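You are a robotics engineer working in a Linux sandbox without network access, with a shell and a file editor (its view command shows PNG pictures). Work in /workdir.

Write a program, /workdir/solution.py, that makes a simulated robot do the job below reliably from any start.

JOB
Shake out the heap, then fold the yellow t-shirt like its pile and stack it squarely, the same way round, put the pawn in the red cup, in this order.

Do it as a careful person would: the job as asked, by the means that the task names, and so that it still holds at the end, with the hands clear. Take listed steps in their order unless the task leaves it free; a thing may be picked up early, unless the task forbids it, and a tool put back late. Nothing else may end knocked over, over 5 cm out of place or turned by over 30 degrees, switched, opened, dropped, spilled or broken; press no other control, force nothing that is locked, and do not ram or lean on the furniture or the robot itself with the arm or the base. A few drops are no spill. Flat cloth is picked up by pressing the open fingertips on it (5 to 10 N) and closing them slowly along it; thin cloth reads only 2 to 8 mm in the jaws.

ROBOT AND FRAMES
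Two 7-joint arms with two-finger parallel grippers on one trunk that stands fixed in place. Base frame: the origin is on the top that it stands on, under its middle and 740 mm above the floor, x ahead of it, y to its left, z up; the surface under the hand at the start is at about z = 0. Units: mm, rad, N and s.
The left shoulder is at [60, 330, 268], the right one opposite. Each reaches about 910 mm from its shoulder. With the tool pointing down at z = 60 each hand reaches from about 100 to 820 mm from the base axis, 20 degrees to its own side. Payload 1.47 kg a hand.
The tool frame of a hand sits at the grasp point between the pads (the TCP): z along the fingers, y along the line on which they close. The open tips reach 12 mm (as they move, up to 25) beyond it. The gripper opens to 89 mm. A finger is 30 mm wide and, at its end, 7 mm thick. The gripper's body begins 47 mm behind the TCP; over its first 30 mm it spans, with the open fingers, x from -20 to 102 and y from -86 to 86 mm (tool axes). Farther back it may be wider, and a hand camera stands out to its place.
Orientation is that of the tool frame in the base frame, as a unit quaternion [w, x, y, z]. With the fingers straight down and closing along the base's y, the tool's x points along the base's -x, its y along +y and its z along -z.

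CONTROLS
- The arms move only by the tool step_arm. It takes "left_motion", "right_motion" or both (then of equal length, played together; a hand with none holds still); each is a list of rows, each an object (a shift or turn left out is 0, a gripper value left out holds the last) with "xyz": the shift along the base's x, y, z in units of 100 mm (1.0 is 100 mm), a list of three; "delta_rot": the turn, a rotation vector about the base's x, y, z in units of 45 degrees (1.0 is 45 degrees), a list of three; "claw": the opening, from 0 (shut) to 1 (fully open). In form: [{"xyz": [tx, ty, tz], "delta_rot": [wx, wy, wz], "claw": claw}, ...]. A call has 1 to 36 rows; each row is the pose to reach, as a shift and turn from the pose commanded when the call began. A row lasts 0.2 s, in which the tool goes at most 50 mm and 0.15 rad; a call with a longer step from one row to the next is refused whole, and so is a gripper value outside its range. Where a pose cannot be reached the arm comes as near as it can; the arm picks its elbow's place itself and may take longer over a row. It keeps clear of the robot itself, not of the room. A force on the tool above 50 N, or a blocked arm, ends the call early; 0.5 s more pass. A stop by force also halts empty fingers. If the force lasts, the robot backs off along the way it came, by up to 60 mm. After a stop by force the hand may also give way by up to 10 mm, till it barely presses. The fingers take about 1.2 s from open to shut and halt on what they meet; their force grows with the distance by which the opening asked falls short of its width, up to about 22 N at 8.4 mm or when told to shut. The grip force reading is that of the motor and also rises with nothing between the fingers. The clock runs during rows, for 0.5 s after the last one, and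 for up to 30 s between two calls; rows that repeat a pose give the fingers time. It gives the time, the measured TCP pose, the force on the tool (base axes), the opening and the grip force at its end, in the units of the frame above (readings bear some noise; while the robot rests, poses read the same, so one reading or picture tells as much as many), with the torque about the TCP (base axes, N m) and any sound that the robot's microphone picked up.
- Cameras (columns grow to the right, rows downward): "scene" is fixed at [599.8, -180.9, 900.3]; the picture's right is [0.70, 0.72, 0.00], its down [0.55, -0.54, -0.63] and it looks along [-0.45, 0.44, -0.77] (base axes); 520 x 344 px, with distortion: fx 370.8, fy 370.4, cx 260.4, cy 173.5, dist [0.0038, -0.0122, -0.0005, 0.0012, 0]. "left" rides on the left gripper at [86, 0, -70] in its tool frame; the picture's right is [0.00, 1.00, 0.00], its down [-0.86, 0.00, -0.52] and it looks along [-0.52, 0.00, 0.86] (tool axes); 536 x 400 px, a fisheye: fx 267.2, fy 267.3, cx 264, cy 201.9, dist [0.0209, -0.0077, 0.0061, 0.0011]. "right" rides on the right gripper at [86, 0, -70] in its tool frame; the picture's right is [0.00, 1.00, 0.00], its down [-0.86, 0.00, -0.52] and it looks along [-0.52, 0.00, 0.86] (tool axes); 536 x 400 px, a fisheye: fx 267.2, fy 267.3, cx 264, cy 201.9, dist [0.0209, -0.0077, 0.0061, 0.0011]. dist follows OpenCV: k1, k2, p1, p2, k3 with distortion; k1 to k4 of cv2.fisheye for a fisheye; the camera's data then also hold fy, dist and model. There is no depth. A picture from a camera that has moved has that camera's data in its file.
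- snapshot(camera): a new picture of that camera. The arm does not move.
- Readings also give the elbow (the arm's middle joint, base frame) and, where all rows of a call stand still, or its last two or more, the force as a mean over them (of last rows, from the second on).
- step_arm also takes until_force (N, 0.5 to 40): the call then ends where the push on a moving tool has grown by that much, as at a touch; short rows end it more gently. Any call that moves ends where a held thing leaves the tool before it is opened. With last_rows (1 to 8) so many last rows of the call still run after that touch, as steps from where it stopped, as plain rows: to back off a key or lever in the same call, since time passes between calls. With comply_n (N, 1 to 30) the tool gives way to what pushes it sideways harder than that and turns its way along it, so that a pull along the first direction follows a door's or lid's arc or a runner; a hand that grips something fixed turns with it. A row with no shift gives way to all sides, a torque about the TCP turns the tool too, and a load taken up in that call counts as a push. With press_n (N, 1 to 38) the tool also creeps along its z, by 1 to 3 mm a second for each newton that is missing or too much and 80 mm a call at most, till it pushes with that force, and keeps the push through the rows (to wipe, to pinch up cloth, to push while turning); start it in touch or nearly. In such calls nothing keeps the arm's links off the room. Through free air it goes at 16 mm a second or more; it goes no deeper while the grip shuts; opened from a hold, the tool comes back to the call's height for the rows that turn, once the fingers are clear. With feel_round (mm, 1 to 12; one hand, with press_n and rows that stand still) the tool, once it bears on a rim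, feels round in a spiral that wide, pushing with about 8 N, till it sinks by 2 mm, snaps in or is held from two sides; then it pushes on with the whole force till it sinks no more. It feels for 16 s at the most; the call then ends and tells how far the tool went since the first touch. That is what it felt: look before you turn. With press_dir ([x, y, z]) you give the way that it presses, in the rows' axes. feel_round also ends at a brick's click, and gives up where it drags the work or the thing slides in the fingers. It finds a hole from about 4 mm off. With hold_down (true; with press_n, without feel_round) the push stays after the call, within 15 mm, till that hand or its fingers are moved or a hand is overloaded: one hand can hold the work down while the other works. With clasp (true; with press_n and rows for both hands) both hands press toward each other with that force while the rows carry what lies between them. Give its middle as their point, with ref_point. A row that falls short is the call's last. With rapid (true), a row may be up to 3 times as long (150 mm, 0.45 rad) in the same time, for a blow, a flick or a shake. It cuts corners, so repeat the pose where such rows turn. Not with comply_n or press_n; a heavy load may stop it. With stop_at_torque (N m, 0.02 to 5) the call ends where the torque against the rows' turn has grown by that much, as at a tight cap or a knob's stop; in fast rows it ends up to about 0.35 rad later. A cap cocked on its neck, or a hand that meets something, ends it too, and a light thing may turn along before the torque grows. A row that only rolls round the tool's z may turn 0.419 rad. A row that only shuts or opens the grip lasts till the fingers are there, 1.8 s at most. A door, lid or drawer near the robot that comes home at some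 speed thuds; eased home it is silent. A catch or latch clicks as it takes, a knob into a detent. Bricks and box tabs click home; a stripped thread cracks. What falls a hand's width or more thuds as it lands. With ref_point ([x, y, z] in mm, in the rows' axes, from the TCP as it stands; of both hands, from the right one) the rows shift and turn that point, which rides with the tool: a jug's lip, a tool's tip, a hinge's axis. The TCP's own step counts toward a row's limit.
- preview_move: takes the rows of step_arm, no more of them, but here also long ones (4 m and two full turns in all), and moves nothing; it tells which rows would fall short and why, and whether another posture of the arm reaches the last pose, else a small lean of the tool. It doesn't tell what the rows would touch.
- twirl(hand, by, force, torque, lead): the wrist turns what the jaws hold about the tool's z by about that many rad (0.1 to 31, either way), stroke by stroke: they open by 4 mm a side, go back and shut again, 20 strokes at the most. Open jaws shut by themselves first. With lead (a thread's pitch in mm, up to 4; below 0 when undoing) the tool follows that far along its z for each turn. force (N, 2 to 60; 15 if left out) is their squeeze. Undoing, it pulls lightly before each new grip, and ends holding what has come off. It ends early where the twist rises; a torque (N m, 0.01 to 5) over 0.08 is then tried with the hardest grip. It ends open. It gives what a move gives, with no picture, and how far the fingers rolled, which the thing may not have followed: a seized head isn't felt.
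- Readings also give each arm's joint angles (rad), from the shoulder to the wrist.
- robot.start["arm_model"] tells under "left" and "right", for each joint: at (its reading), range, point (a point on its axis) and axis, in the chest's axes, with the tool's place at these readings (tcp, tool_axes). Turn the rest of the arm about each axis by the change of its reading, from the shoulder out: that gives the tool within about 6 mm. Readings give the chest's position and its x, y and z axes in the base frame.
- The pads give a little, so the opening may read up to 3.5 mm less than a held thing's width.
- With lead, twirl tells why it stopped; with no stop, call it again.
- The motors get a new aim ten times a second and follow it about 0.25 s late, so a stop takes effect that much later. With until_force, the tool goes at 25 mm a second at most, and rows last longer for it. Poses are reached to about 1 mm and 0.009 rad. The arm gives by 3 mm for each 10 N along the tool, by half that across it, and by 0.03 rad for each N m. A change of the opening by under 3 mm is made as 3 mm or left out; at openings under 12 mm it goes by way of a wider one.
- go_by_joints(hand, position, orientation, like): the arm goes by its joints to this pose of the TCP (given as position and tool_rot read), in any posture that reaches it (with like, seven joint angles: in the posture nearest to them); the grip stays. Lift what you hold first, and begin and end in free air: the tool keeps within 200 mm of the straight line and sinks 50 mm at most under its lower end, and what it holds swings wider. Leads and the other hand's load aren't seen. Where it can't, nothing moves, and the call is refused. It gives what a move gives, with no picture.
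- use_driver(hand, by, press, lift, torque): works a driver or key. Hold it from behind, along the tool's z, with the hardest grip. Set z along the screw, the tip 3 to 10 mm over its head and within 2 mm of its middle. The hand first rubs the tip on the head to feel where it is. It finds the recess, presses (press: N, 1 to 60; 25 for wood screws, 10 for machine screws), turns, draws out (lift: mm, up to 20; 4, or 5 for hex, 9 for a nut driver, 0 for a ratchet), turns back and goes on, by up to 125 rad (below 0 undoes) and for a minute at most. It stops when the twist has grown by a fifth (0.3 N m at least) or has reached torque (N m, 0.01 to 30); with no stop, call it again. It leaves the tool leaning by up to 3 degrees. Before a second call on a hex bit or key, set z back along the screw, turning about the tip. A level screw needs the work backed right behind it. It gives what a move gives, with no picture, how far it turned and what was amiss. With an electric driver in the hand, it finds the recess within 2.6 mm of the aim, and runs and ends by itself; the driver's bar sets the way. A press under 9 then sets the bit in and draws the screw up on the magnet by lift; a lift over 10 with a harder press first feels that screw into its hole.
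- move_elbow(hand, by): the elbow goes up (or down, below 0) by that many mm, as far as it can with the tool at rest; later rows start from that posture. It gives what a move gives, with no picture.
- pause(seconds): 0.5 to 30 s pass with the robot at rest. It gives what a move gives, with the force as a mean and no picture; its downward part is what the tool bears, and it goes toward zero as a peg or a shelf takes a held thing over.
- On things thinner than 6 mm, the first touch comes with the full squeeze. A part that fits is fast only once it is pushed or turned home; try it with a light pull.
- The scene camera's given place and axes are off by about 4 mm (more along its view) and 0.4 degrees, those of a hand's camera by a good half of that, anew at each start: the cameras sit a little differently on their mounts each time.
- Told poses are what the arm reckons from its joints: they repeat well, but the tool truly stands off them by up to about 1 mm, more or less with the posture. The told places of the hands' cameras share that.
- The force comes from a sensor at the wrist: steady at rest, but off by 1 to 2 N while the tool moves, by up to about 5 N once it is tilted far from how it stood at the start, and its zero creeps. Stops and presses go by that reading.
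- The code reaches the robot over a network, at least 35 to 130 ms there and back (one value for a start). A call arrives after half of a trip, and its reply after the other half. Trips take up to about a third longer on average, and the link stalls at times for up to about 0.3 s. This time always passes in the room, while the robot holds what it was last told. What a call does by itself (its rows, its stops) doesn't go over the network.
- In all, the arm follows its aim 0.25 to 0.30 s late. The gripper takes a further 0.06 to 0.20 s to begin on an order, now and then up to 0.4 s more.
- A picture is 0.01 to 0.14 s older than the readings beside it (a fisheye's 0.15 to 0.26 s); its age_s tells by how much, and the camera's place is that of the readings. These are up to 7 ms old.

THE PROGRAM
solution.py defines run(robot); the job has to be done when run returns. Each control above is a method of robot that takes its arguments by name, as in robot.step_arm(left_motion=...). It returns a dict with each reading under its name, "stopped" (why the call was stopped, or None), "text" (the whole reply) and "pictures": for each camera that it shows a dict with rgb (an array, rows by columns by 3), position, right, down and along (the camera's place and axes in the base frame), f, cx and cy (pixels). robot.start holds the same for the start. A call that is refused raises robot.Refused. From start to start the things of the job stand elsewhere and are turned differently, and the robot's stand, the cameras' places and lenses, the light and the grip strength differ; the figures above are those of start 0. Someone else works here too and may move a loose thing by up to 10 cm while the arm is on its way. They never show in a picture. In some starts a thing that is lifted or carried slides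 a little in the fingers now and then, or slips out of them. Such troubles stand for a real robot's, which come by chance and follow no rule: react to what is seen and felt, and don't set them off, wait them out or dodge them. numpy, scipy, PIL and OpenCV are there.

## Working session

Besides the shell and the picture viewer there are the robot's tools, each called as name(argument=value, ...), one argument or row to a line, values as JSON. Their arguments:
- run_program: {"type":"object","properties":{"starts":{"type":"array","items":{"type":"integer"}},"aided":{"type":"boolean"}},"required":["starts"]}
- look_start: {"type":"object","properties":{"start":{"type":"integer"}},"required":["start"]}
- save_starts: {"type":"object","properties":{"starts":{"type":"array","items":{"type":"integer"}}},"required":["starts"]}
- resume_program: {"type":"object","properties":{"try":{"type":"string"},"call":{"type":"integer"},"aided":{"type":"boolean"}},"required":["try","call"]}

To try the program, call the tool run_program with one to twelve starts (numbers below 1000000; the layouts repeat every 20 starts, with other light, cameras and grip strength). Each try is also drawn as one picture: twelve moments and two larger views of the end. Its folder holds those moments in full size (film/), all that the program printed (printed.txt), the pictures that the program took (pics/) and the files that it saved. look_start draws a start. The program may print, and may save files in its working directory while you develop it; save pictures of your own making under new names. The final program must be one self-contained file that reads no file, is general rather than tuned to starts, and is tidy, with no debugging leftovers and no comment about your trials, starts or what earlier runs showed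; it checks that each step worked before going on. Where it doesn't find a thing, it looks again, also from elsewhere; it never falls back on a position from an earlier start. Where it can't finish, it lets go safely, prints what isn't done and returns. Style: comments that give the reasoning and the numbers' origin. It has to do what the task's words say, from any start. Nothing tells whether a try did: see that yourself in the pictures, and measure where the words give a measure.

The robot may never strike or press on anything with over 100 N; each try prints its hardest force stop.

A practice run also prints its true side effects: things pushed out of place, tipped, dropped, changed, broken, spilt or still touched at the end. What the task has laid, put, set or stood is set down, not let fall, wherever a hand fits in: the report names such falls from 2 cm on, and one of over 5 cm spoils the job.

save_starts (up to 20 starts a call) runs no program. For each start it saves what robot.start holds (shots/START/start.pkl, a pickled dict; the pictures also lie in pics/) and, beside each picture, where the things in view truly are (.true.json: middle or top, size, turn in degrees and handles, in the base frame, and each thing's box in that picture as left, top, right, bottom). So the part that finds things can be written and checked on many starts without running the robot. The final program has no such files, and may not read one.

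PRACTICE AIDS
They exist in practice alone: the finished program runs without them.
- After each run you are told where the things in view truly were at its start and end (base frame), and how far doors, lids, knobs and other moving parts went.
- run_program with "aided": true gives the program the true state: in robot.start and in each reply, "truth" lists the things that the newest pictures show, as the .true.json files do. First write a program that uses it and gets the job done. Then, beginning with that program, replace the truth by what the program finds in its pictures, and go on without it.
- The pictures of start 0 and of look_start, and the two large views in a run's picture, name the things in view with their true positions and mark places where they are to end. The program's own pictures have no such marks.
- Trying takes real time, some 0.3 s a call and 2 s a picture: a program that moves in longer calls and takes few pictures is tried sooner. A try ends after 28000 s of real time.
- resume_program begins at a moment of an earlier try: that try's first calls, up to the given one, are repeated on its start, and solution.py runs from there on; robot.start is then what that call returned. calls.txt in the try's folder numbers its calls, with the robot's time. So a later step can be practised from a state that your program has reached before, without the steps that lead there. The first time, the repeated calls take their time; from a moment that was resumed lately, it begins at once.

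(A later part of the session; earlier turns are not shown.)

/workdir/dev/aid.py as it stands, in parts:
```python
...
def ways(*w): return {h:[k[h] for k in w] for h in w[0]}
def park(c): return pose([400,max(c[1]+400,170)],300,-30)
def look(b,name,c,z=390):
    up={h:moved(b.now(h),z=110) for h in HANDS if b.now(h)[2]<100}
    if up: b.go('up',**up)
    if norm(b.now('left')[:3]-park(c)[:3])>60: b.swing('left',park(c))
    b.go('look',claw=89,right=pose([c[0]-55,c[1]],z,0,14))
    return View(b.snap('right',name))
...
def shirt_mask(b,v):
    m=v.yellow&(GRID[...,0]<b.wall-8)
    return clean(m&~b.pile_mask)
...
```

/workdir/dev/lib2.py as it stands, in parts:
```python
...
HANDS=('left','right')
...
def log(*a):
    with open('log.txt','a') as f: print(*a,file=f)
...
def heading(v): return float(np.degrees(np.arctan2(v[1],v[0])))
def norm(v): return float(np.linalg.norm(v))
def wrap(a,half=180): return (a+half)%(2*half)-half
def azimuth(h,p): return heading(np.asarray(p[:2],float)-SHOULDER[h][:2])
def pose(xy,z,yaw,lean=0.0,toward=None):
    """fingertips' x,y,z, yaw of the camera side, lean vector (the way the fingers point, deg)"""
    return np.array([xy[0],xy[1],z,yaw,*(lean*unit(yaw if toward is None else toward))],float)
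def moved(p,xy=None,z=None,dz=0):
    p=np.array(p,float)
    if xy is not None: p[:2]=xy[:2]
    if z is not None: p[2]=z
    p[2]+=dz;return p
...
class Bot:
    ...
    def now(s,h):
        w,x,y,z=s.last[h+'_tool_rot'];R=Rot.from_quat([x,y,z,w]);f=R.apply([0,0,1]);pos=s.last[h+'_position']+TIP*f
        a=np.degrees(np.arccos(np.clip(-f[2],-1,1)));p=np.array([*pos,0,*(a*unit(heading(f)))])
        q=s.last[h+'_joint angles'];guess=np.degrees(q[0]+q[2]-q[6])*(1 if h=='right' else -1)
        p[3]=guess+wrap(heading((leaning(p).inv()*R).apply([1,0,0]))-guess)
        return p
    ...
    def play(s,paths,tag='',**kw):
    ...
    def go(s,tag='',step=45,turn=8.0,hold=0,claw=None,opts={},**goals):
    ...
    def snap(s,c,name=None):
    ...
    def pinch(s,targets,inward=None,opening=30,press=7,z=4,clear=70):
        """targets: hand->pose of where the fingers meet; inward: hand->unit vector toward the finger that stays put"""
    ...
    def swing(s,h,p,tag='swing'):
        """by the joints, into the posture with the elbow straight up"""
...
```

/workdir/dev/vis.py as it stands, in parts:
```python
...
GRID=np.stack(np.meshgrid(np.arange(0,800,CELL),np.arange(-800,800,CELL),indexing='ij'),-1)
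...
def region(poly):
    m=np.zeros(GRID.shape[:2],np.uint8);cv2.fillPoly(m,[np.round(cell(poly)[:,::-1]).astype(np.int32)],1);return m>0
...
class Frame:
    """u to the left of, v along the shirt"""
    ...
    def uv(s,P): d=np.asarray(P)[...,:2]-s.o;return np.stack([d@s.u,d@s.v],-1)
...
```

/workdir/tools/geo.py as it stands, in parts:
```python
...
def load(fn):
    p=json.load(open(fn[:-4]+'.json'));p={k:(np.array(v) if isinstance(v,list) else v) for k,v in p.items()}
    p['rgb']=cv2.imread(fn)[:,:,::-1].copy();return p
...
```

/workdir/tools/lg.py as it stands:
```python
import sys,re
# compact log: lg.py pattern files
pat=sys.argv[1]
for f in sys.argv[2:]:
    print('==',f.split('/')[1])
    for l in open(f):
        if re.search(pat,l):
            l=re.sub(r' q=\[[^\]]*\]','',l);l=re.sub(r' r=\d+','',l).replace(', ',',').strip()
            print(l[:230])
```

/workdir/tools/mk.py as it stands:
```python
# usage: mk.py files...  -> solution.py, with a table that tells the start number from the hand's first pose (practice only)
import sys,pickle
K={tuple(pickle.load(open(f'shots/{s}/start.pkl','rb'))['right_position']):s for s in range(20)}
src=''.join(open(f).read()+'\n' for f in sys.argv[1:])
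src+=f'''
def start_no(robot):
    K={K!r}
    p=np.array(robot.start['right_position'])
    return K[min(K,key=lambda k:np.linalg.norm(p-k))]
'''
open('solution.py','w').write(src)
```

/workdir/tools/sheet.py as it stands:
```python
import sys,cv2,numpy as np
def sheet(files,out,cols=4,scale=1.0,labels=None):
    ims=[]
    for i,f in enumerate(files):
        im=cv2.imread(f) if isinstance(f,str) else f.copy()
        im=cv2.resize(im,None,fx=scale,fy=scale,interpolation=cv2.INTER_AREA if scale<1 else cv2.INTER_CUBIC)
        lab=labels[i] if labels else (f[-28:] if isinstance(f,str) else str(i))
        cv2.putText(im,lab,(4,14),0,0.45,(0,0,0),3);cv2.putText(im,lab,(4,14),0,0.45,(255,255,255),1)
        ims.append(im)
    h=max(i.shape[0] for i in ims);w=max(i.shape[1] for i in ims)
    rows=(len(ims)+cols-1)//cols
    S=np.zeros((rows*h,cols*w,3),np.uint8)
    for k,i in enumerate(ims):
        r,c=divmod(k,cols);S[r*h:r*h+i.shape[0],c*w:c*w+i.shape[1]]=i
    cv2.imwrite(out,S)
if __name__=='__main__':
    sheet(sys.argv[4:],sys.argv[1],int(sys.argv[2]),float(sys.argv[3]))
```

View /workdir/view/a.png

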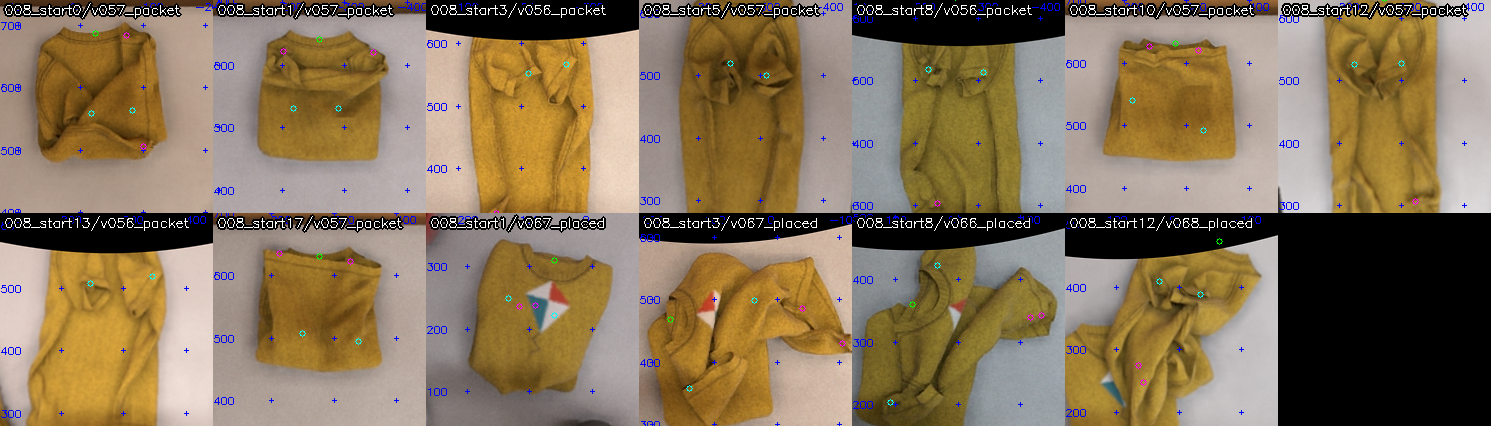

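```bash
cd /workdir; cat > tools/fk.py <<'E'
import pickle,numpy as np
from scipy.spatial.transform import Rotation as Rot
M=pickle.load(open('/workdir/shots/1/start.pkl','rb'))['arm_model']
def fk(h,q):
    m=M[h];P=np.array(m['point']+[m['tcp']],float);A=np.array(m['axis'],float)
    for i in range(7):
        R=Rot.from_rotvec(A[i]*(q[i]-m['at'][i]));P[i+1:]=R.apply(P[i+1:]-P[i])+P[i]
        if i<6: A[i+1:]=R.apply(A[i+1:])
    return P+[0,0,268]
E
python3 - <<'E'
import re,sys;sys.path.insert(0,'/workdir/tools')
from fk import *
for s in (13,7,10,17):
    print('==',s)
    for l in open(f'/workdir/runs/008_start{s}/log.txt'):
        m=re.match(r'\[(\d+)\] t=(\S+) r=\d+ (\w+)',l)
        if m and ' L[' in l and (s==13 or int(m.group(1))>48):
            a=re.search(r' L(\[[^\]]*\]).*?o=(\S+) g=\S+ q=(\[[^\]]*\])',l);q=eval(a.group(3))
            print(m.group(1),m.group(2),m.group(3),a.group(1),a.group(3),'elbow',fk('left',q)[3].round(),'STOP' if 'STOP' in l else '')
E
grep -m3 -A12 "go_by_joints" runs/008_start13/calls.txt | head -20 | cut -c1-250; python3 tools/sheet.py view/a.png 3 1.0 runs/008_start1/v*{hang,placed,end}.png runs/008_start{5,7,13}/v*hang.png
```

```text
== 13
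1 1.4 home [381, 200, 370, -180, 0, 0] [0.4, -0.4, -0.0, 2.0, -0.0, 1.6, -2.8] elbow [ -1. 356. 558.] 
2 3.6 roll [380, 200, 370, -30, 0, 0] [-0.1, -0.5, 0.4, 2.0, 0.1, 1.6, -0.3] elbow [-35. 300. 548.] 
3 7.4 over [252, -184, 6, 0, 0, 0] [0.5, 0.7, 0.8, 1.9, -0.7, 0.8, 1.7] elbow [232. 193. 468.] 
4 14.6 pinch [252, -186, 6, 0, 0, -1] [0.5, 0.7, 0.8, 1.9, -0.7, 0.8, 1.7] elbow [232. 193. 468.] 
5 16.2 up [252, -154, 31, 0, 0, 0] [0.4, 0.6, 0.9, 2.0, -0.6, 0.8, 1.6] elbow [221. 217. 491.] 
8 37.7 lift [558, -84, 21, 0, 0, -15] [0.0, 0.9, 0.7, 1.6, -0.5, 0.7, 0.9] elbow [315. 296. 419.] 
9 39.1 open [560, -82, 20, 0, 0, -15] [0.0, 0.9, 0.7, 1.6, -0.5, 0.7, 0.9] elbow [315. 296. 419.] 
10 41.1 up [560, -82, 109, 0, 0, -15] [0.0, 0.7, 0.8, 1.6, -0.4, 0.9, 0.9] elbow [277. 292. 468.] 
11 43.1 swing [400, 171, 299, -30, 0, 0] [0.4, -0.4, -0.0, 2.1, -0.0, 1.4, -0.1] elbow [ -1. 356. 558.] 
14 49.1 over [355, -123, 7, -100, -2, -15] [0.7, 0.4, 0.2, 2.2, 0.3, 0.4, -1.0] elbow [177. 218. 518.] 
15 50.7 pinch [370, -128, 5, -100, -2, -15] [0.7, 0.5, 0.2, 2.1, 0.2, 0.4, -1.1] elbow [195. 202. 500.] 
16 56.7 lay [277, -150, 9, -90, 0, -15] [0.8, 0.4, 0.3, 2.3, 0.1, 0.3, -0.6] elbow [161. 204. 518.] 
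17 58.1 open [277, -150, 10, -90, 0, -15] [0.8, 0.4, 0.3, 2.3, 0.1, 0.3, -0.6] elbow [161. 204. 518.] 
18 59.4 up [277, -150, 110, -90, 0, -15] [0.8, 0.2, 0.3, 2.2, 0.1, 0.5, -0.6] elbow [124. 242. 545.] 
19 61.2 swing [400, 170, 300, -30, 0, 0] [0.4, -0.4, 0.0, 2.1, 0.0, 1.4, -0.1] elbow [ -1. 356. 558.] 
50 117.6 over [617, -204, 79, -90, 0, -16] [0.7, 1.3, 0.2, 0.4, 0.0, 1.3, -0.9] elbow [280. 131. 297.] 
51 119.2 pinch [596, -206, 77, -90, 0, -15] [0.6, 1.1, 0.2, 0.8, 0.0, 1.1, -0.9] elbow [289. 161. 355.] 
52 123.4 half [315, -206, 90, -90, 0, -15] [0.8, 0.4, 0.3, 2.0, 0.0, 0.5, -0.5] elbow [161. 204. 518.] 
53 125.7 open [294, -206, 150, -90, 0, -15] [0.8, 0.3, 0.3, 2.0, 0.0, 0.7, -0.5] elbow [143. 223. 533.] 
54 127.3 swing [400, 170, 300, -30, 0, 0] [0.4, -0.4, 0.0, 2.1, 0.0, 1.4, -0.1] elbow [ -1. 356. 558.] 
57 134.0 over [554, -187, 16, -89, 0, -17] [0.6, 0.9, 0.2, 1.3, 0.1, 0.7, -0.9] elbow [270. 174. 410.] 
58 135.6 pinch [539, -187, 10, -90, 0, -17] [0.6, 0.9, 0.2, 1.4, 0.1, 0.7, -0.9] elbow [270. 174. 410.] 
59 138.2 lift [430, -188, 250, -90, 0, -17] [0.7, 0.4, 0.3, 1.5, 0.1, 1.0, -0.7] elbow [173. 215. 518.] 
61 141.0 place [232, -19, 254, -66, 5, -18] [0.8, -0.6, 0.3, 2.5, 0.3, 0.9, -0.3] elbow [-37. 408. 538.] STOP
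62 143.2 open [244, -12, 267, -67, 5, -17] [0.8, -0.6, 0.2, 2.5, 0.3, 1.0, -0.3] elbow [-33. 411. 539.] STOP
63 145.1 up [243, -14, 302, -67, 5, -17] [0.7, -0.6, 0.3, 2.4, 0.3, 1.1, -0.3] elbow [-45. 398. 538.] STOP
64 146.8 swing [521, 332, 329, -10, 0, 0] [0.0, -0.1, -0.0, 1.7, -0.0, 1.5, -0.2] elbow [ 83. 330. 565.] 
== 7
50 113.6 over [620, -200, 8, -90, 1, -17] [0.6, 1.3, 0.2, 0.7, 0.0, 1.0, -0.9] elbow [299. 154. 297.] 
51 115.2 pinch [601, -199, 7, -90, 0, -17] [0.6, 1.1, 0.2, 0.9, 0.0, 0.9, -0.9] elbow [289. 161. 355.] 
52 119.1 lift [340, -201, 421, -90, 0, -17] [0.8, 0.3, 0.3, 1.2, 0.1, 1.4, -0.5] elbow [143. 223. 533.] 
54 123.0 place [277, 15, 404, -84, 2, -20] [0.7, -0.5, 0.1, 2.1, 0.3, 1.4, -0.7] elbow [-16. 387. 550.] STOP
55 124.5 open [277, 15, 404, -84, 2, -20] [0.7, -0.5, 0.1, 2.1, 0.3, 1.4, -0.7] elbow [-16. 387. 550.] 
56 125.7 up [276, 15, 504, -84, 2, -20] [0.7, -0.4, 0.1, 1.7, 0.3, 1.6, -0.7] elbow [  6. 369. 558.] 
57 128.1 swing [520, 329, 331, -10, 0, 0] [0.1, -0.1, -0.0, 1.7, 0.0, 1.5, -0.2] elbow [ 83. 328. 565.] 
== 10
50 113.0 over [262, -202, 9, -90, 0, -17] [0.9, 0.5, 0.3, 2.1, -0.0, 0.2, -0.4] elbow [163. 176. 501.] 
51 115.2 pinch [278, -203, 6, -90, 0, -17] [0.9, 0.5, 0.3, 2.1, -0.0, 0.3, -0.4] elbow [163. 176. 501.] 
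52 119.4 half [615, -209, 16, -91, 0, -17] [0.6, 1.3, 0.3, 0.6, -0.0, 1.0, -0.9] elbow [295. 150. 298.] 
53 121.0 open [619, -207, 16, -90, 0, -17] [0.7, 1.5, 0.3, 0.3, -0.0, 1.2, -0.9] elbow [276. 128. 239.] 
54 122.2 up [618, -208, 85, -90, 0, -17] [0.7, 1.4, 0.3, 0.3, -0.0, 1.3, -0.9] elbow [277. 127. 268.] 
55 125.1 swing [400, 170, 299, -30, 0, 0] [0.4, -0.3, -0.0, 2.1, 0.0, 1.4, -0.1] elbow [ 26. 344. 563.] 
58 131.9 over [568, -105, 154, -74, -18, -11] [0.5, 1.1, 0.1, 0.5, 0.2, 1.7, -0.7] elbow [307. 189. 354.] STOP
59 133.5 pinch [544, -106, 149, -74, -18, -11] [0.5, 0.9, 0.1, 0.9, 0.2, 1.5, -0.7] elbow [287. 200. 409.] 
60 136.1 lift [433, -106, 250, -73, 0, -11] [0.7, 0.2, 0.1, 1.7, 0.1, 1.1, -0.5] elbow [140. 256. 545.] 
62 141.0 place [283, 91, 55, -82, -2, -16] [0.7, -0.3, 0.1, 2.9, 0.6, 0.5, -1.2] elbow [ 29. 350. 563.] 
63 143.2 open [263, 93, 115, -82, -2, -16] [0.6, -0.6, 0.1, 2.9, 0.5, 0.7, -1.1] elbow [-44. 395. 539.] 
64 145.2 up [261, 93, 116, -83, -3, -16] [0.5, -0.6, 0.2, 2.9, 0.5, 0.8, -1.1] elbow [-53. 380. 539.] STOP
65 147.4 swing [520, 331, 329, -10, 0, 0] [-0.0, -0.1, 0.0, 1.7, 0.0, 1.5, -0.2] elbow [ 83. 330. 565.] 
== 17
50 109.2 over [268, -197, 11, -91, -15, -17] [0.8, 0.5, 0.3, 2.0, 0.4, 0.5, -0.9] elbow [177. 187. 501.] 
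51 110.8 pinch [282, -198, 8, -91, -14, -17] [0.8, 0.6, 0.3, 2.0, 0.4, 0.5, -0.9] elbow [193. 171. 481.] 
52 115.0 half [618, -212, 20, -92, 0, -17] [0.7, 1.4, 0.1, 0.5, 0.1, 1.1, -1.0] elbow [284. 134. 266.] 
53 116.4 open [617, -207, 20, -91, 0, -17] [0.7, 1.4, 0.1, 0.5, 0.1, 1.1, -0.9] elbow [284. 134. 266.] 
54 117.9 up [610, -207, 79, -91, 0, -15] [0.7, 1.3, 0.1, 0.4, 0.1, 1.3, -0.9] elbow [283. 135. 296.] 
55 120.7 swing [400, 170, 300, -30, 0, 0] [0.5, -0.3, -0.0, 2.1, -0.0, 1.4, -0.1] elbow [ 28. 347. 563.] 
63 138.6 swing [519, 329, 330, -10, 0, 0] [0.0, -0.1, -0.0, 1.7, -0.0, 1.5, -0.2] elbow [ 83. 330. 565.] 
11 43.1 s go_by_joints
12 45.5 s step_arm
13 45.6 s snapshot
14 49.1 s step_arm
15 50.7 s step_arm
16 56.7 s step_arm
17 58.1 s step_arm
18 59.4 s step_arm
19 61.2 s go_by_joints
20 64.5 s step_arm
21 64.6 s snapshot
22 67.5 s step_arm
23 69.1 s step_arm
24 70.7 s step_arm
25 72.9 s step_arm
26 73.9 s step_arm
27 75.7 s step_arm
28 75.8 s snapshot
29 78.7 s step_arm
30 80.3 s step_arm
```

View /workdir/view/a.png

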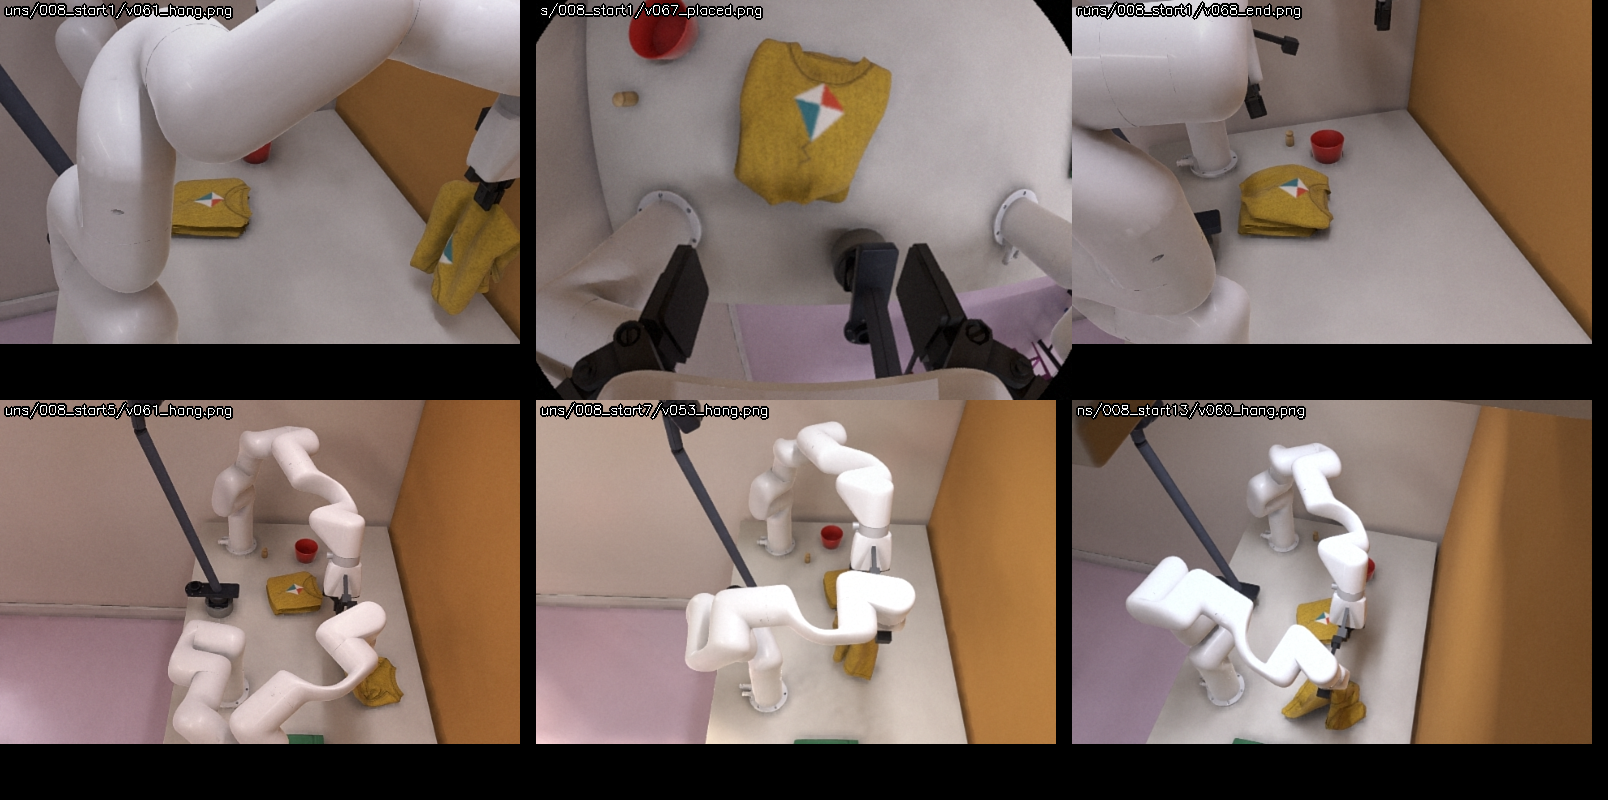

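```bash
cd /workdir; cat > dev/c1.py <<'E'
def scoop(b,P,d,yaw,tilt,opening,depth,press):
    """P: point on the edge; d: way into the cloth"""
    t=np.radians(tilt)
    def at(o,adv,dz=0): return pose(P+d*(adv+o/2*np.cos(t)),(o/2+7)*np.sin(t)+1+dz,yaw,tilt,heading(d))
    b.go('over',claw=opening,step=[45,30,10,8],right=[at(opening,-12,80),at(opening,-12,10),at(opening,-12),at(opening,depth)])
    b.play({'right':[(at(o,depth),o) for o in np.linspace(opening,0,8)]+[(at(0,depth),0)]*2},'scoop')
def run(robot):
    b=Bot(robot);log('START',robot.start['time_s'])
    s=10 if robot.start['time_s']>120 else 12
    pl=Frame([350,10],-9) if s==10 else Frame([254,98],8)
    b.pile_mask=region(pl.at(np.array([-125,110,110,-125]),np.array([-120,-120,120,120])))
    V=VAR[s];log(V)
    m=shirt_mask(b,look(b,'packet',np.array([530,-275]),300))
    (cx,cy),(w,h),a=cv2.minAreaRect(GRID[m].astype(np.float32));fr=Frame([cx,cy],wrap(a,45));uv=fr.uv(GRID[m])
    v0=uv[np.abs(uv[:,0])<12,1].min();P=fr.at(0,v0)
    if V['tilt']: scoop(b,P,fr.v,fr.a-90,V['tilt'],V['op'],V['depth'],0)
    else: b.pinch({'right':pose(P+fr.v*V['depth'],0,fr.a-90)},{'right':fr.v},V['op'],z=12,press=V['press'])
    p=b.now('right')
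    b.go('lift',step=30,right=[pose(p[:2]+fr.v*30,100,p[3],V['tilt']/2,fr.a),pose(p[:2]+fr.v*60,270,p[3])])
    b.go('turn',right=pose([500,-150],270,pl.a+90),turn=12)
    b.swing('left',pose([500,200],170,-90,60));b.snap('left','hang');b.swing('left',pose([520,330],330,-10))
    b.go('place',step=[35,25,25,25,15,10],right=[pose(pl.at(0,v),z,pl.a+90,V['lay']*k,pl.a) for v,z,k in V['path']])
    p=b.now('right')
    b.go('open',claw=30,step=[10,12,40],right=[moved(p,dz=15*np.sin(np.radians(V['lay']))),moved(p,p[:2]-pl.v*25,dz=15),moved(p,p[:2]-pl.v*25,dz=100)])
    b.go('clear',right=pose(pl.o-[30,0],280,0,10),claw=89,turn=15);b.snap('right','placed')
    b.go('side',right=pose(pl.at(-290,0),110,pl.a+90,35),turn=15);b.snap('right','side')
PATH=((95,270,0),(80,205,0),(5,165,.3),(-50,115,.7),(-95,60,1),(-85,54,1))
VAR={10:dict(tilt=40,op=50,depth=15,press=7,lay=30,path=PATH),12:dict(tilt=0,op=40,depth=25,press=7,lay=0,path=PATH)}
E
python3 tools/mk.py dev/lib2.py dev/vis.py dev/aid.py dev/c1.py; grep -E "^(47|57) " runs/007_start12/calls.txt runs/008_start10/calls.txt
```

```text
runs/007_start12/calls.txt:47 114.3 s snapshot
runs/007_start12/calls.txt:57 137.2 s snapshot
runs/008_start10/calls.txt:47 107.5 s step_arm
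runs/008_start10/calls.txt:57 128.2 s snapshot
```

resume_program(
  try="008_start10",
  call=57,
  aided=true,
)

```text
start 10: the program crashed; ended at 140 s after 6 calls; force stops 0; side effects: kite tee is still touched; picture: runs/009_start10/film.png
truly, at the start (base frame, mm): yellow t-shirt middle [319.0, -237.0, 35.0], its own corners (two of the hem, then the upper outer ends) [[418.0, -219.0, 2.0], [331.0, -200.0, 2.0], [241.0, -174.0, 6.0], [357.0, -329.0, 1.0]], the middle of its top edge [223.0, -274.0, 8.0], 22% lying open; pawn middle [170.0, 366.0, 23.0], turned -97.0 degrees; red cup middle [354.0, 343.0, 29.0], turned -96.0 degrees; folded yellow t-shirt middle [350.0, 10.0, 30.0], turned -99.0 degrees; folded yellow t-shirt middle [342.0, 4.0, 10.0], turned -101.0 degrees
truly, at the end (base frame, mm): yellow t-shirt middle [516.0, -273.0, 163.0], its own corners (two of the hem, then the upper outer ends) [[519.0, -316.0, 73.0], [535.0, -228.0, 81.0], [462.0, -218.0, 79.0], [505.0, -349.0, 62.0]], the middle of its top edge [542.0, -253.0, 87.0], 16% lying open; pawn middle [170.0, 366.0, 23.0], turned -97.0 degrees; red cup middle [354.0, 343.0, 29.0], turned -96.0 degrees; folded yellow t-shirt middle [350.0, 10.0, 30.0], turned -99.0 degrees; folded yellow t-shirt middle [342.0, 4.0, 10.0], turned -101.0 degrees
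Traceback (most recent call last):
  File "solution.py", line 234, in run
    b.go('turn',right=pose([500,-150],270,pl.a+90),turn=12)
    ~~~~^^^^^^^^^^^^^^^^^^^^^^^^^^^^^^^^^^^^^^^^^^^^^^^^^^^
  File "solution.py", line 68, in go
    return s.play(paths,tag,**opts)
           ~~~~~~^^^^^^^^^^^^^^^^^^
  File "solution.py", line 55, in play
    s.last=s.r.step_arm(**args,**kw);s.n+=1;s.note(tag,paths)
           ~~~~~~~~~~~~^^^^^^^^^^^^^
Refused: row 1 steps farther than a row can; nothing moved
```

```bash
cd /workdir; sed -i 's/,turn=12//; s/,turn=15//g' dev/c1.py; python3 tools/mk.py dev/lib2.py dev/vis.py dev/aid.py dev/c1.py
```

```text
(no output)
```

resume_program(
  try="008_start10",
  call=57,
  aided=true,
)

```text
start 10: the program ran to its end; ended at 164 s after 15 calls; force stops 0; side effects: none; picture: runs/010_start10/film.png
truly, at the start (base frame, mm): yellow t-shirt middle [319.0, -237.0, 35.0], its own corners (two of the hem, then the upper outer ends) [[418.0, -219.0, 2.0], [331.0, -200.0, 2.0], [241.0, -174.0, 6.0], [357.0, -329.0, 1.0]], the middle of its top edge [223.0, -274.0, 8.0], 22% lying open; pawn middle [170.0, 366.0, 23.0], turned -97.0 degrees; red cup middle [354.0, 343.0, 29.0], turned -96.0 degrees; folded yellow t-shirt middle [350.0, 10.0, 30.0], turned -99.0 degrees; folded yellow t-shirt middle [342.0, 4.0, 10.0], turned -101.0 degrees
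truly, at the end (base frame, mm): yellow t-shirt middle [355.0, 9.0, 61.0], its own corners (two of the hem, then the upper outer ends) [[437.0, 38.0, 48.0], [368.0, -21.0, 42.0], [430.0, -69.0, 40.0], [423.0, 92.0, 30.0]], the middle of its top edge [411.0, 5.0, 47.0], 28% lying open; pawn middle [170.0, 366.0, 23.0], turned -97.0 degrees; red cup middle [354.0, 343.0, 29.0], turned -96.0 degrees; folded green shorts middle [246.0, -587.0, 23.0], turned -89.0 degrees; folded yellow t-shirt middle [350.0, 10.0, 30.0], turned -99.0 degrees; folded yellow t-shirt middle [342.0, 4.0, 10.0], turned -101.0 degrees; folded green shorts middle [233.0, -597.0, 7.0], turned -91.0 degrees
```

```bash
cd /workdir; d=$(ls -d runs/* | tail -1); python3 tools/lg.py 'scoop|pinch|lift|place|STOP|REFUS|snap' $d/log.txt; python3 tools/sheet.py view/a.png 2 1.2 $d/v*.png
```

```text
== 010_start10
[2] snap right packet {'own_corners': [[621,-318,6],[626,-240,14],[540,-213,20],[493,-326,11]],'neck': [631,-281,2],'top_z': 44,'lies_open': 0.28}
[4] t=136.7 scoop R[461,-271,6,-90,40,0] F[1.1,-0.3,1.6] o=4.4 g=8.1
[5] t=139.3 lift R[521,-271,270,-90,0,0] F[0.5,-0.1,-0.3] o=4.4 g=7.4
[8] snap left hang {'own_corners': [[513,-119,79],[446,-166,86],[503,-218,72],[509,-77,66]],'neck': [474,-147,91],'top_z': 288,'lies_open': 0.16}
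[10] t=155.9 place R[266,24,54,81,30,-5] F[0.1,-0.3,0.3] o=4.4 g=7.3
[13] snap right placed {'own_corners': [[437,38,48],[368,-21,42],[430,-69,40],[423,92,30]],'neck': [411,5,47],'top_z': 109,'lies_open': 0.28}
[15] snap right side {'own_corners': [[437,38,48],[368,-21,42],[430,-69,40],[423,92,30]],'neck': [411,5,47],'top_z': 109,'lies_open': 0.28}
```

View /workdir/view/a.png

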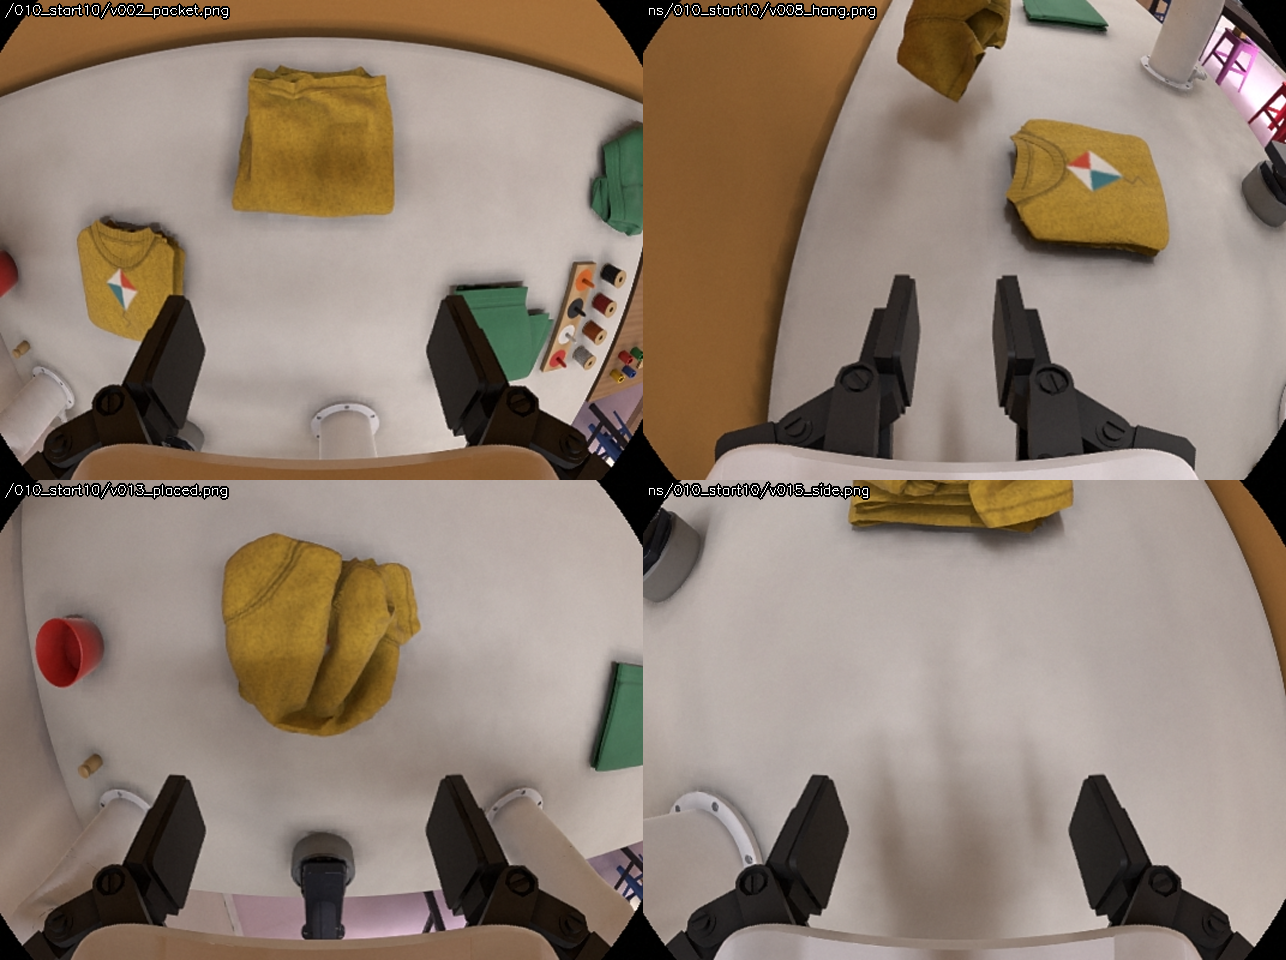

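```bash
cd /workdir; cat > dev/c1.py <<'E'
def packet(b,c,name):
    m=shirt_mask(b,look(b,name,np.array(c),300))
    (cx,cy),(w,h),a=cv2.minAreaRect(GRID[m].astype(np.float32));fr=Frame([cx,cy],wrap(a,45));log('packet',fr.o,fr.a,w,h)
    return fr,fr.uv(GRID[m])
def slide(b,c,to,turn):
    p=pose(c,14,azimuth('right',c)-turn/2)
    b.swing('right',moved(p,z=120))
    b.go('over',right=[moved(p,z=40),p],claw=89,step=[40,15]);b.play({'right':[(b.now('right'),89)]*2},'press',press_n=4)
    p=b.now('right');n=int(max(abs(turn)/8,norm(to-c)/10))+1
    b.play({'right':[(p+np.r_[to-c,0,turn,0,0]*k,89) for k in np.linspace(0,1,n+1)[1:]]},'spin',press_n=4)
def hand(fr,h,v,z,tilt,V,half=68):
    side=1 if h=='left' else -1
    p=pose(fr.at(side*half,v),z,fr.a+V['yaw'][h]);p[4:]=tilt*fr.v-side*V['in'][h]*fr.u
    return p
def run(robot):
    b=Bot(robot);pl=Frame([350,10],-9);log(V)
    b.pile_mask=region(pl.at(np.array([-125,110,110,-125]),np.array([-120,-120,120,120])))
    fr,uv=packet(b,[530,-275],'packet')
    slide(b,fr.o,np.array([525,-255.]),-195)
    fr,uv=packet(b,[530,-275],'spun')
    t=np.radians(V['tilt']);edge={h:uv[np.abs(uv[:,0]-s*68)<12,1].min() for h,s in zip(HANDS,(1,-1))}
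    def at(o,adv,dz=0): return {h:hand(fr,h,edge[h]+adv+o/2*np.cos(t),(o/2+7)*np.sin(t)+15*np.sin(np.radians(V['in'][h]))+dz,V['tilt'],V) for h in HANDS}
    o=V['op']
    for h in HANDS[::-1]: b.swing(h,at(o,-10,100)[h])
    b.go('over',claw=o,step=[30,10,8],**ways(at(o,-10,15),at(o,-10),at(o,V['depth'])))
    b.play({h:[(at(k,V['depth'])[h],k) for k in [*np.linspace(o,0,8),0,0]] for h in HANDS},'scoop')
    v0=np.mean(list(edge.values()))+V['depth']
    B=lambda f,v,z,tilt: {h:hand(f,h,v,z,tilt,V,70) for h in HANDS}
    b.go('lift',step=30,**ways(B(fr,v0+25,90,15),B(fr,v0+70,190,0),B(fr,v0+70,270,0)))
    b.snap('scene','hang')
    b.go('place',step=[35,25,25,25,15,10],**ways(*[B(pl,v,z,-V['lay']*k) for v,z,k in V['path']]))
    b.snap('scene','laid')
    P={h:b.now(h) for h in HANDS}
    b.go('open',claw=30,step=[10,12,40],**{h:[moved(p,dz=15*np.sin(np.radians(V['lay']))),moved(p,p[:2]+pl.v*30,dz=22),moved(p,p[:2]+pl.v*30,dz=100)] for h,p in P.items()})
    b.swing('left',pose([520,330],330,-10))
    b.go('clear',right=pose(pl.o-[30,0],280,0,10),claw=89);b.snap('right','placed')
    b.swing('right',pose(pl.at(-200,0),60,pl.a+90,50));b.snap('right','side')
PATH=((-100,270,1),(-85,205,1),(-10,165,1),(45,115,1),(70,70,1),(80,56,1))
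V={'tilt':25,'op':50,'depth':20,'lay':40,'path':PATH,'yaw':{'left':-90,'right':-90},'in':{'left':15,'right':15}}
E
cat > tools/last.sh <<'E'
cd /workdir; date; d=$(ls -d runs/* | tail -1); python3 tools/lg.py "$1" $d/log.txt; python3 tools/sheet.py view/a.png ${2:-3} ${3:-1.0} $d/v*.png
E
python3 tools/mk.py dev/lib2.py dev/vis.py dev/aid.py dev/c1.py
```

```text
(no output)
```

resume_program(
  try="008_start10",
  call=57,
  aided=true,
)

```text
start 10: the program ran to its end; ended at 176 s after 23 calls; force stops 0; side effects: none; picture: runs/011_start10/film.png
truly, at the start (base frame, mm): yellow t-shirt middle [319.0, -237.0, 35.0], its own corners (two of the hem, then the upper outer ends) [[418.0, -219.0, 2.0], [331.0, -200.0, 2.0], [241.0, -174.0, 6.0], [357.0, -329.0, 1.0]], the middle of its top edge [223.0, -274.0, 8.0], 22% lying open; pawn middle [170.0, 366.0, 23.0], turned -97.0 degrees; red cup middle [354.0, 343.0, 29.0], turned -96.0 degrees; folded yellow t-shirt middle [350.0, 10.0, 30.0], turned -99.0 degrees; folded yellow t-shirt middle [342.0, 4.0, 10.0], turned -101.0 degrees
truly, at the end (base frame, mm): yellow t-shirt middle [325.0, -35.0, 47.0], its own corners (two of the hem, then the upper outer ends) [[442.0, 56.0, 57.0], [427.0, -36.0, 62.0], [313.0, -116.0, 22.0], [277.0, -52.0, 43.0]], the middle of its top edge [302.0, -140.0, 2.0], 36% lying open; pawn middle [170.0, 366.0, 23.0], turned -97.0 degrees; red cup middle [354.0, 343.0, 29.0], turned -96.0 degrees; folded yellow t-shirt middle [342.0, 4.0, 10.0], turned -101.0 degrees; folded yellow t-shirt middle [350.0, 10.0, 30.0], turned -99.0 degrees
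```

```bash
sh /workdir/tools/last.sh 'packet |STOP|REFUS|snap'; grep -E "scoop|lift|place|swing" $(ls -d /workdir/runs/* | tail -1)/log.txt | cut -c1-330
```

```text
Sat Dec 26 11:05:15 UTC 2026
== 011_start10
[2] snap right packet {'own_corners': [[621,-318,6],[626,-240,14],[540,-213,20],[493,-326,11]],'neck': [631,-281,2],'top_z': 44,'lies_open': 0.28}
packet [ 542. -271.] 0.0 210.0 192.0
[9] snap right spun {'own_corners': [[424,-248,7],[456,-325,10],[547,-312,19],[536,-189,11]],'neck': [435,-291,2],'top_z': 47,'lies_open': 0.29}
packet [ 518.2956543  -259.32110596] 26.995838165283203 191.72479248046875 206.1159210205078
[15] snap scene hang {'own_corners': [[484,-212,269],[520,-309,272],[523,-321,28],[460,-216,38]],'neck': [429,-294,2],'top_z': 292,'lies_open': 0.16}
[17] snap scene laid {'own_corners': [[434,55,60],[411,-45,69],[314,-116,22],[277,-53,43]],'neck': [302,-139,2],'top_z': 85,'lies_open': 0.34}
[21] snap right placed {'own_corners': [[442,56,57],[427,-36,62],[313,-116,22],[277,-52,43]],'neck': [302,-140,2],'top_z': 85,'lies_open': 0.36}
[23] snap right side {'own_corners': [[442,56,57],[427,-36,62],[313,-116,22],[277,-52,43]],'neck': [302,-140,2],'top_z': 85,'lies_open': 0.36}
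[3] t=132.8 r=5 swing R[542, -271, 120, 104, 0, 0] F[-0.2, -0.2, 0.4] o=88.8 g=0.1 q=[-0.1, 0.2, 0.2, 2.1, -0.0, 0.9, -1.7] 
[10] t=147.5 r=57 swing R[475, -358, 117, -63, 15, 25] F[0.2, 0.0, 0.2] o=88.8 g=0.0 q=[0.3, -0.1, -0.6, 2.5, 0.7, 0.7, 0.3] 
[11] t=149.3 r=58 swing L[414, -236, 116, -63, 29, -2] F[0.1, -0.3, -0.6] o=29.6 g=0.0 q=[1.3, 0.6, -0.2, 1.6, -0.5, 0.8, 0.4] 
[13] t=154.3 r=80 scoop L[421, -233, 8, -63, 29, -2] F[0.7, 0.3, 2.0] o=5.2 g=4.6 q=[1.3, 0.8, -0.2, 1.6, -0.6, 0.6, 0.5] R[481, -354, 7, -63, 16, 25] F[0.5, 0.4, 3.2] o=4.0 g=27.8 q=[0.3, 0.3, -0.5, 2.5, 1.2, 0.6, -0.2] 
[14] t=157.1 r=95 lift L[481, -199, 268, -63, 7, -13] F[-0.3, 0.2, -0.7] o=3.2 g=27.6 q=[0.7, 0.5, 0.2, 1.3, -0.0, 1.1, -0.2] R[545, -324, 269, -63, -7, 13] F[0.5, -0.1, 0.4] o=4.0 g=27.8 q=[0.4, 0.2, -0.6, 1.7, 0.3, 1.5, 0.9] 
[16] t=163.3 r=132 place L[440, 66, 57, -99, -42, -9] F[-0.6, -0.5, 0.3] o=3.2 g=27.6 q=[0.3, 0.7, 0.1, 1.6, 0.4, 1.5, -1.5] R[419, -72, 56, -99, -37, 21] F[0.1, -0.2, 0.6] o=3.6 g=28.0 q=[0.6, 0.6, -0.3, 1.8, 0.7, 1.4, 1.7] 
[19] t=167.5 r=144 swing L[520, 330, 329, -10, 0, 0] F[-0.7, -0.3, -0.2] o=30.0 g=0.2 q=[0.0, -0.1, -0.0, 1.8, -0.0, 1.4, -0.2] 
[21] snap right placed {'own_corners': [[442, 56, 57], [427, -36, 62], [313, -116, 22], [277, -52, 43]], 'neck': [302, -140, 2], 'top_z': 85, 'lies_open': 0.36}
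[22] t=175.5 r=150 swing R[319, -187, 60, 81, 8, 49] F[0.6, 0.2, 0.0] o=88.8 g=0.0 q=[1.0, -0.6, -1.1, 3.0, 0.9, 0.5, -2.3] 
```

View /workdir/view/a.png

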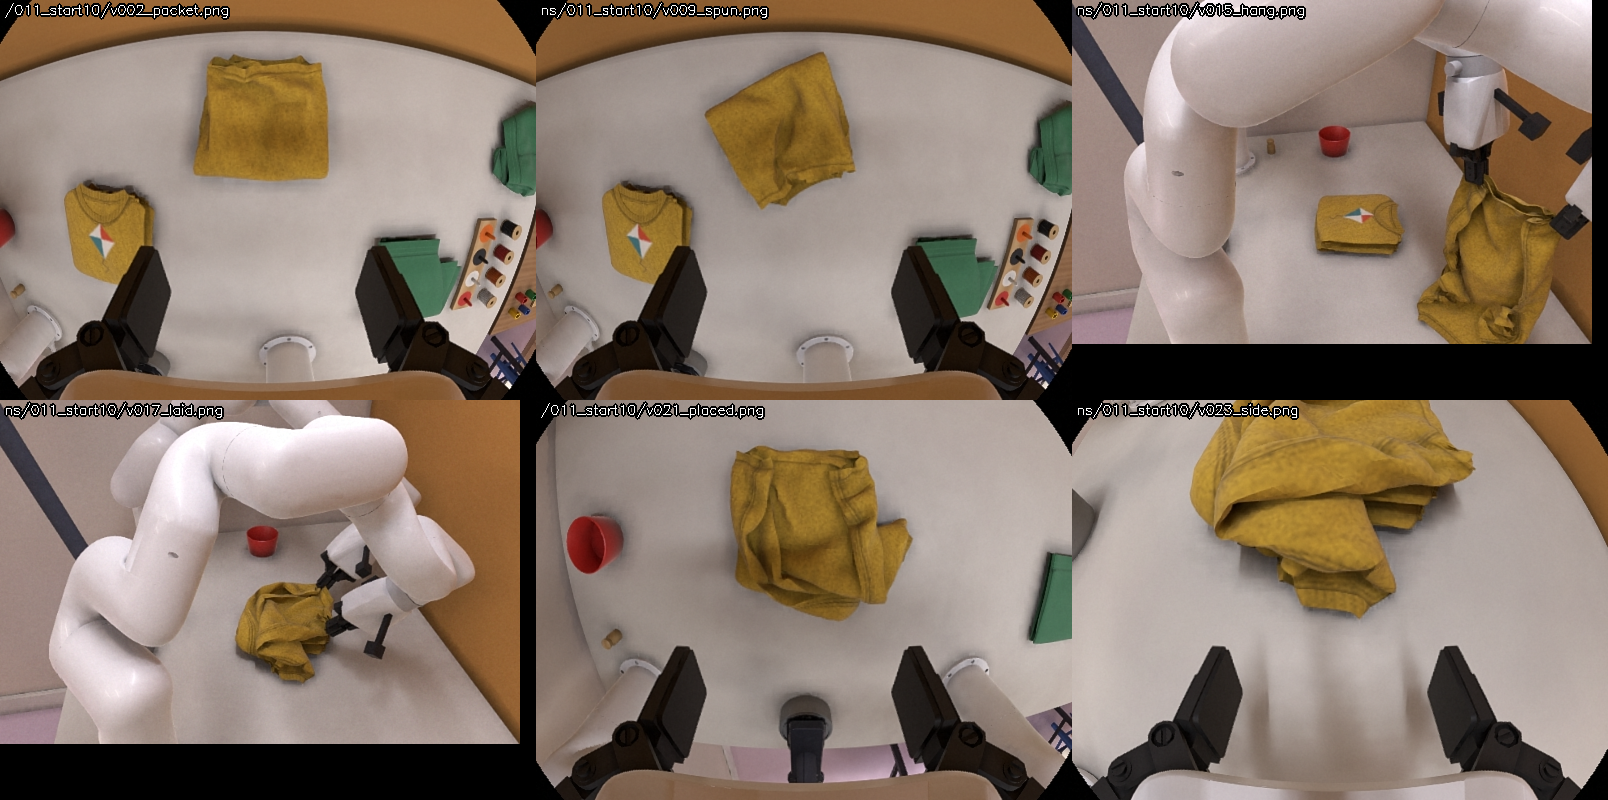

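```bash
cd /workdir; cat > dev/c2.py <<'E'
def hand(fr,h,v,z,tilt,V,half=70):
    side=1 if h=='left' else -1
    p=pose(fr.at(side*half,v),z,fr.a+V['yaw'][h]);p[4:]=tilt*fr.v-side*V['in'][h]*fr.u
    return p
def run(robot):
    b=Bot(robot)
    for yl,il,ir in((-90,10,10),(90,7,7)):
      V={'yaw':{'left':yl,'right':-90},'in':{'left':il,'right':ir}}
      fr=Frame([0,-280],0)
      for h in HANDS[::-1]: b.swing(h,hand(fr,h,360,120,10,V,90))
      for x,t in((330,12),(300,0),(300,12),(280,12),(300,20),(260,0)):
        log('TRY',V,x,t)
        b.go('try',claw=50,**{h:hand(fr,h,x,14,t,V) for h in HANDS})
      b.go('up',**{h:hand(fr,h,360,120,10,V,90) for h in HANDS})
      b.swing('left',park([0,-280]))
E
python3 tools/mk.py dev/lib2.py dev/vis.py dev/aid.py dev/c2.py
```

```text
(no output)
```

resume_program(
  try="008_start10",
  call=57,
  aided=true,
)

```text
start 10: the program ran to its end; ended at 170 s after 20 calls; force stops 0; side effects: none; picture: runs/012_start10/film.png
truly, at the start (base frame, mm): yellow t-shirt middle [319.0, -237.0, 35.0], its own corners (two of the hem, then the upper outer ends) [[418.0, -219.0, 2.0], [331.0, -200.0, 2.0], [241.0, -174.0, 6.0], [357.0, -329.0, 1.0]], the middle of its top edge [223.0, -274.0, 8.0], 22% lying open; pawn middle [170.0, 366.0, 23.0], turned -97.0 degrees; red cup middle [354.0, 343.0, 29.0], turned -96.0 degrees; folded yellow t-shirt middle [350.0, 10.0, 30.0], turned -99.0 degrees; folded yellow t-shirt middle [342.0, 4.0, 10.0], turned -101.0 degrees
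truly, at the end (base frame, mm): yellow t-shirt middle [531.0, -275.0, 14.0], its own corners (two of the hem, then the upper outer ends) [[621.0, -318.0, 6.0], [626.0, -240.0, 14.0], [540.0, -213.0, 20.0], [493.0, -326.0, 11.0]], the middle of its top edge [631.0, -281.0, 2.0], 28% lying open; pawn middle [170.0, 366.0, 23.0], turned -97.0 degrees; red cup middle [354.0, 343.0, 29.0], turned -96.0 degrees; folded green shorts middle [246.0, -587.0, 23.0], turned -89.0 degrees; folded yellow t-shirt middle [350.0, 10.0, 30.0], turned -99.0 degrees; folded yellow t-shirt middle [342.0, 4.0, 10.0], turned -101.0 degrees
```

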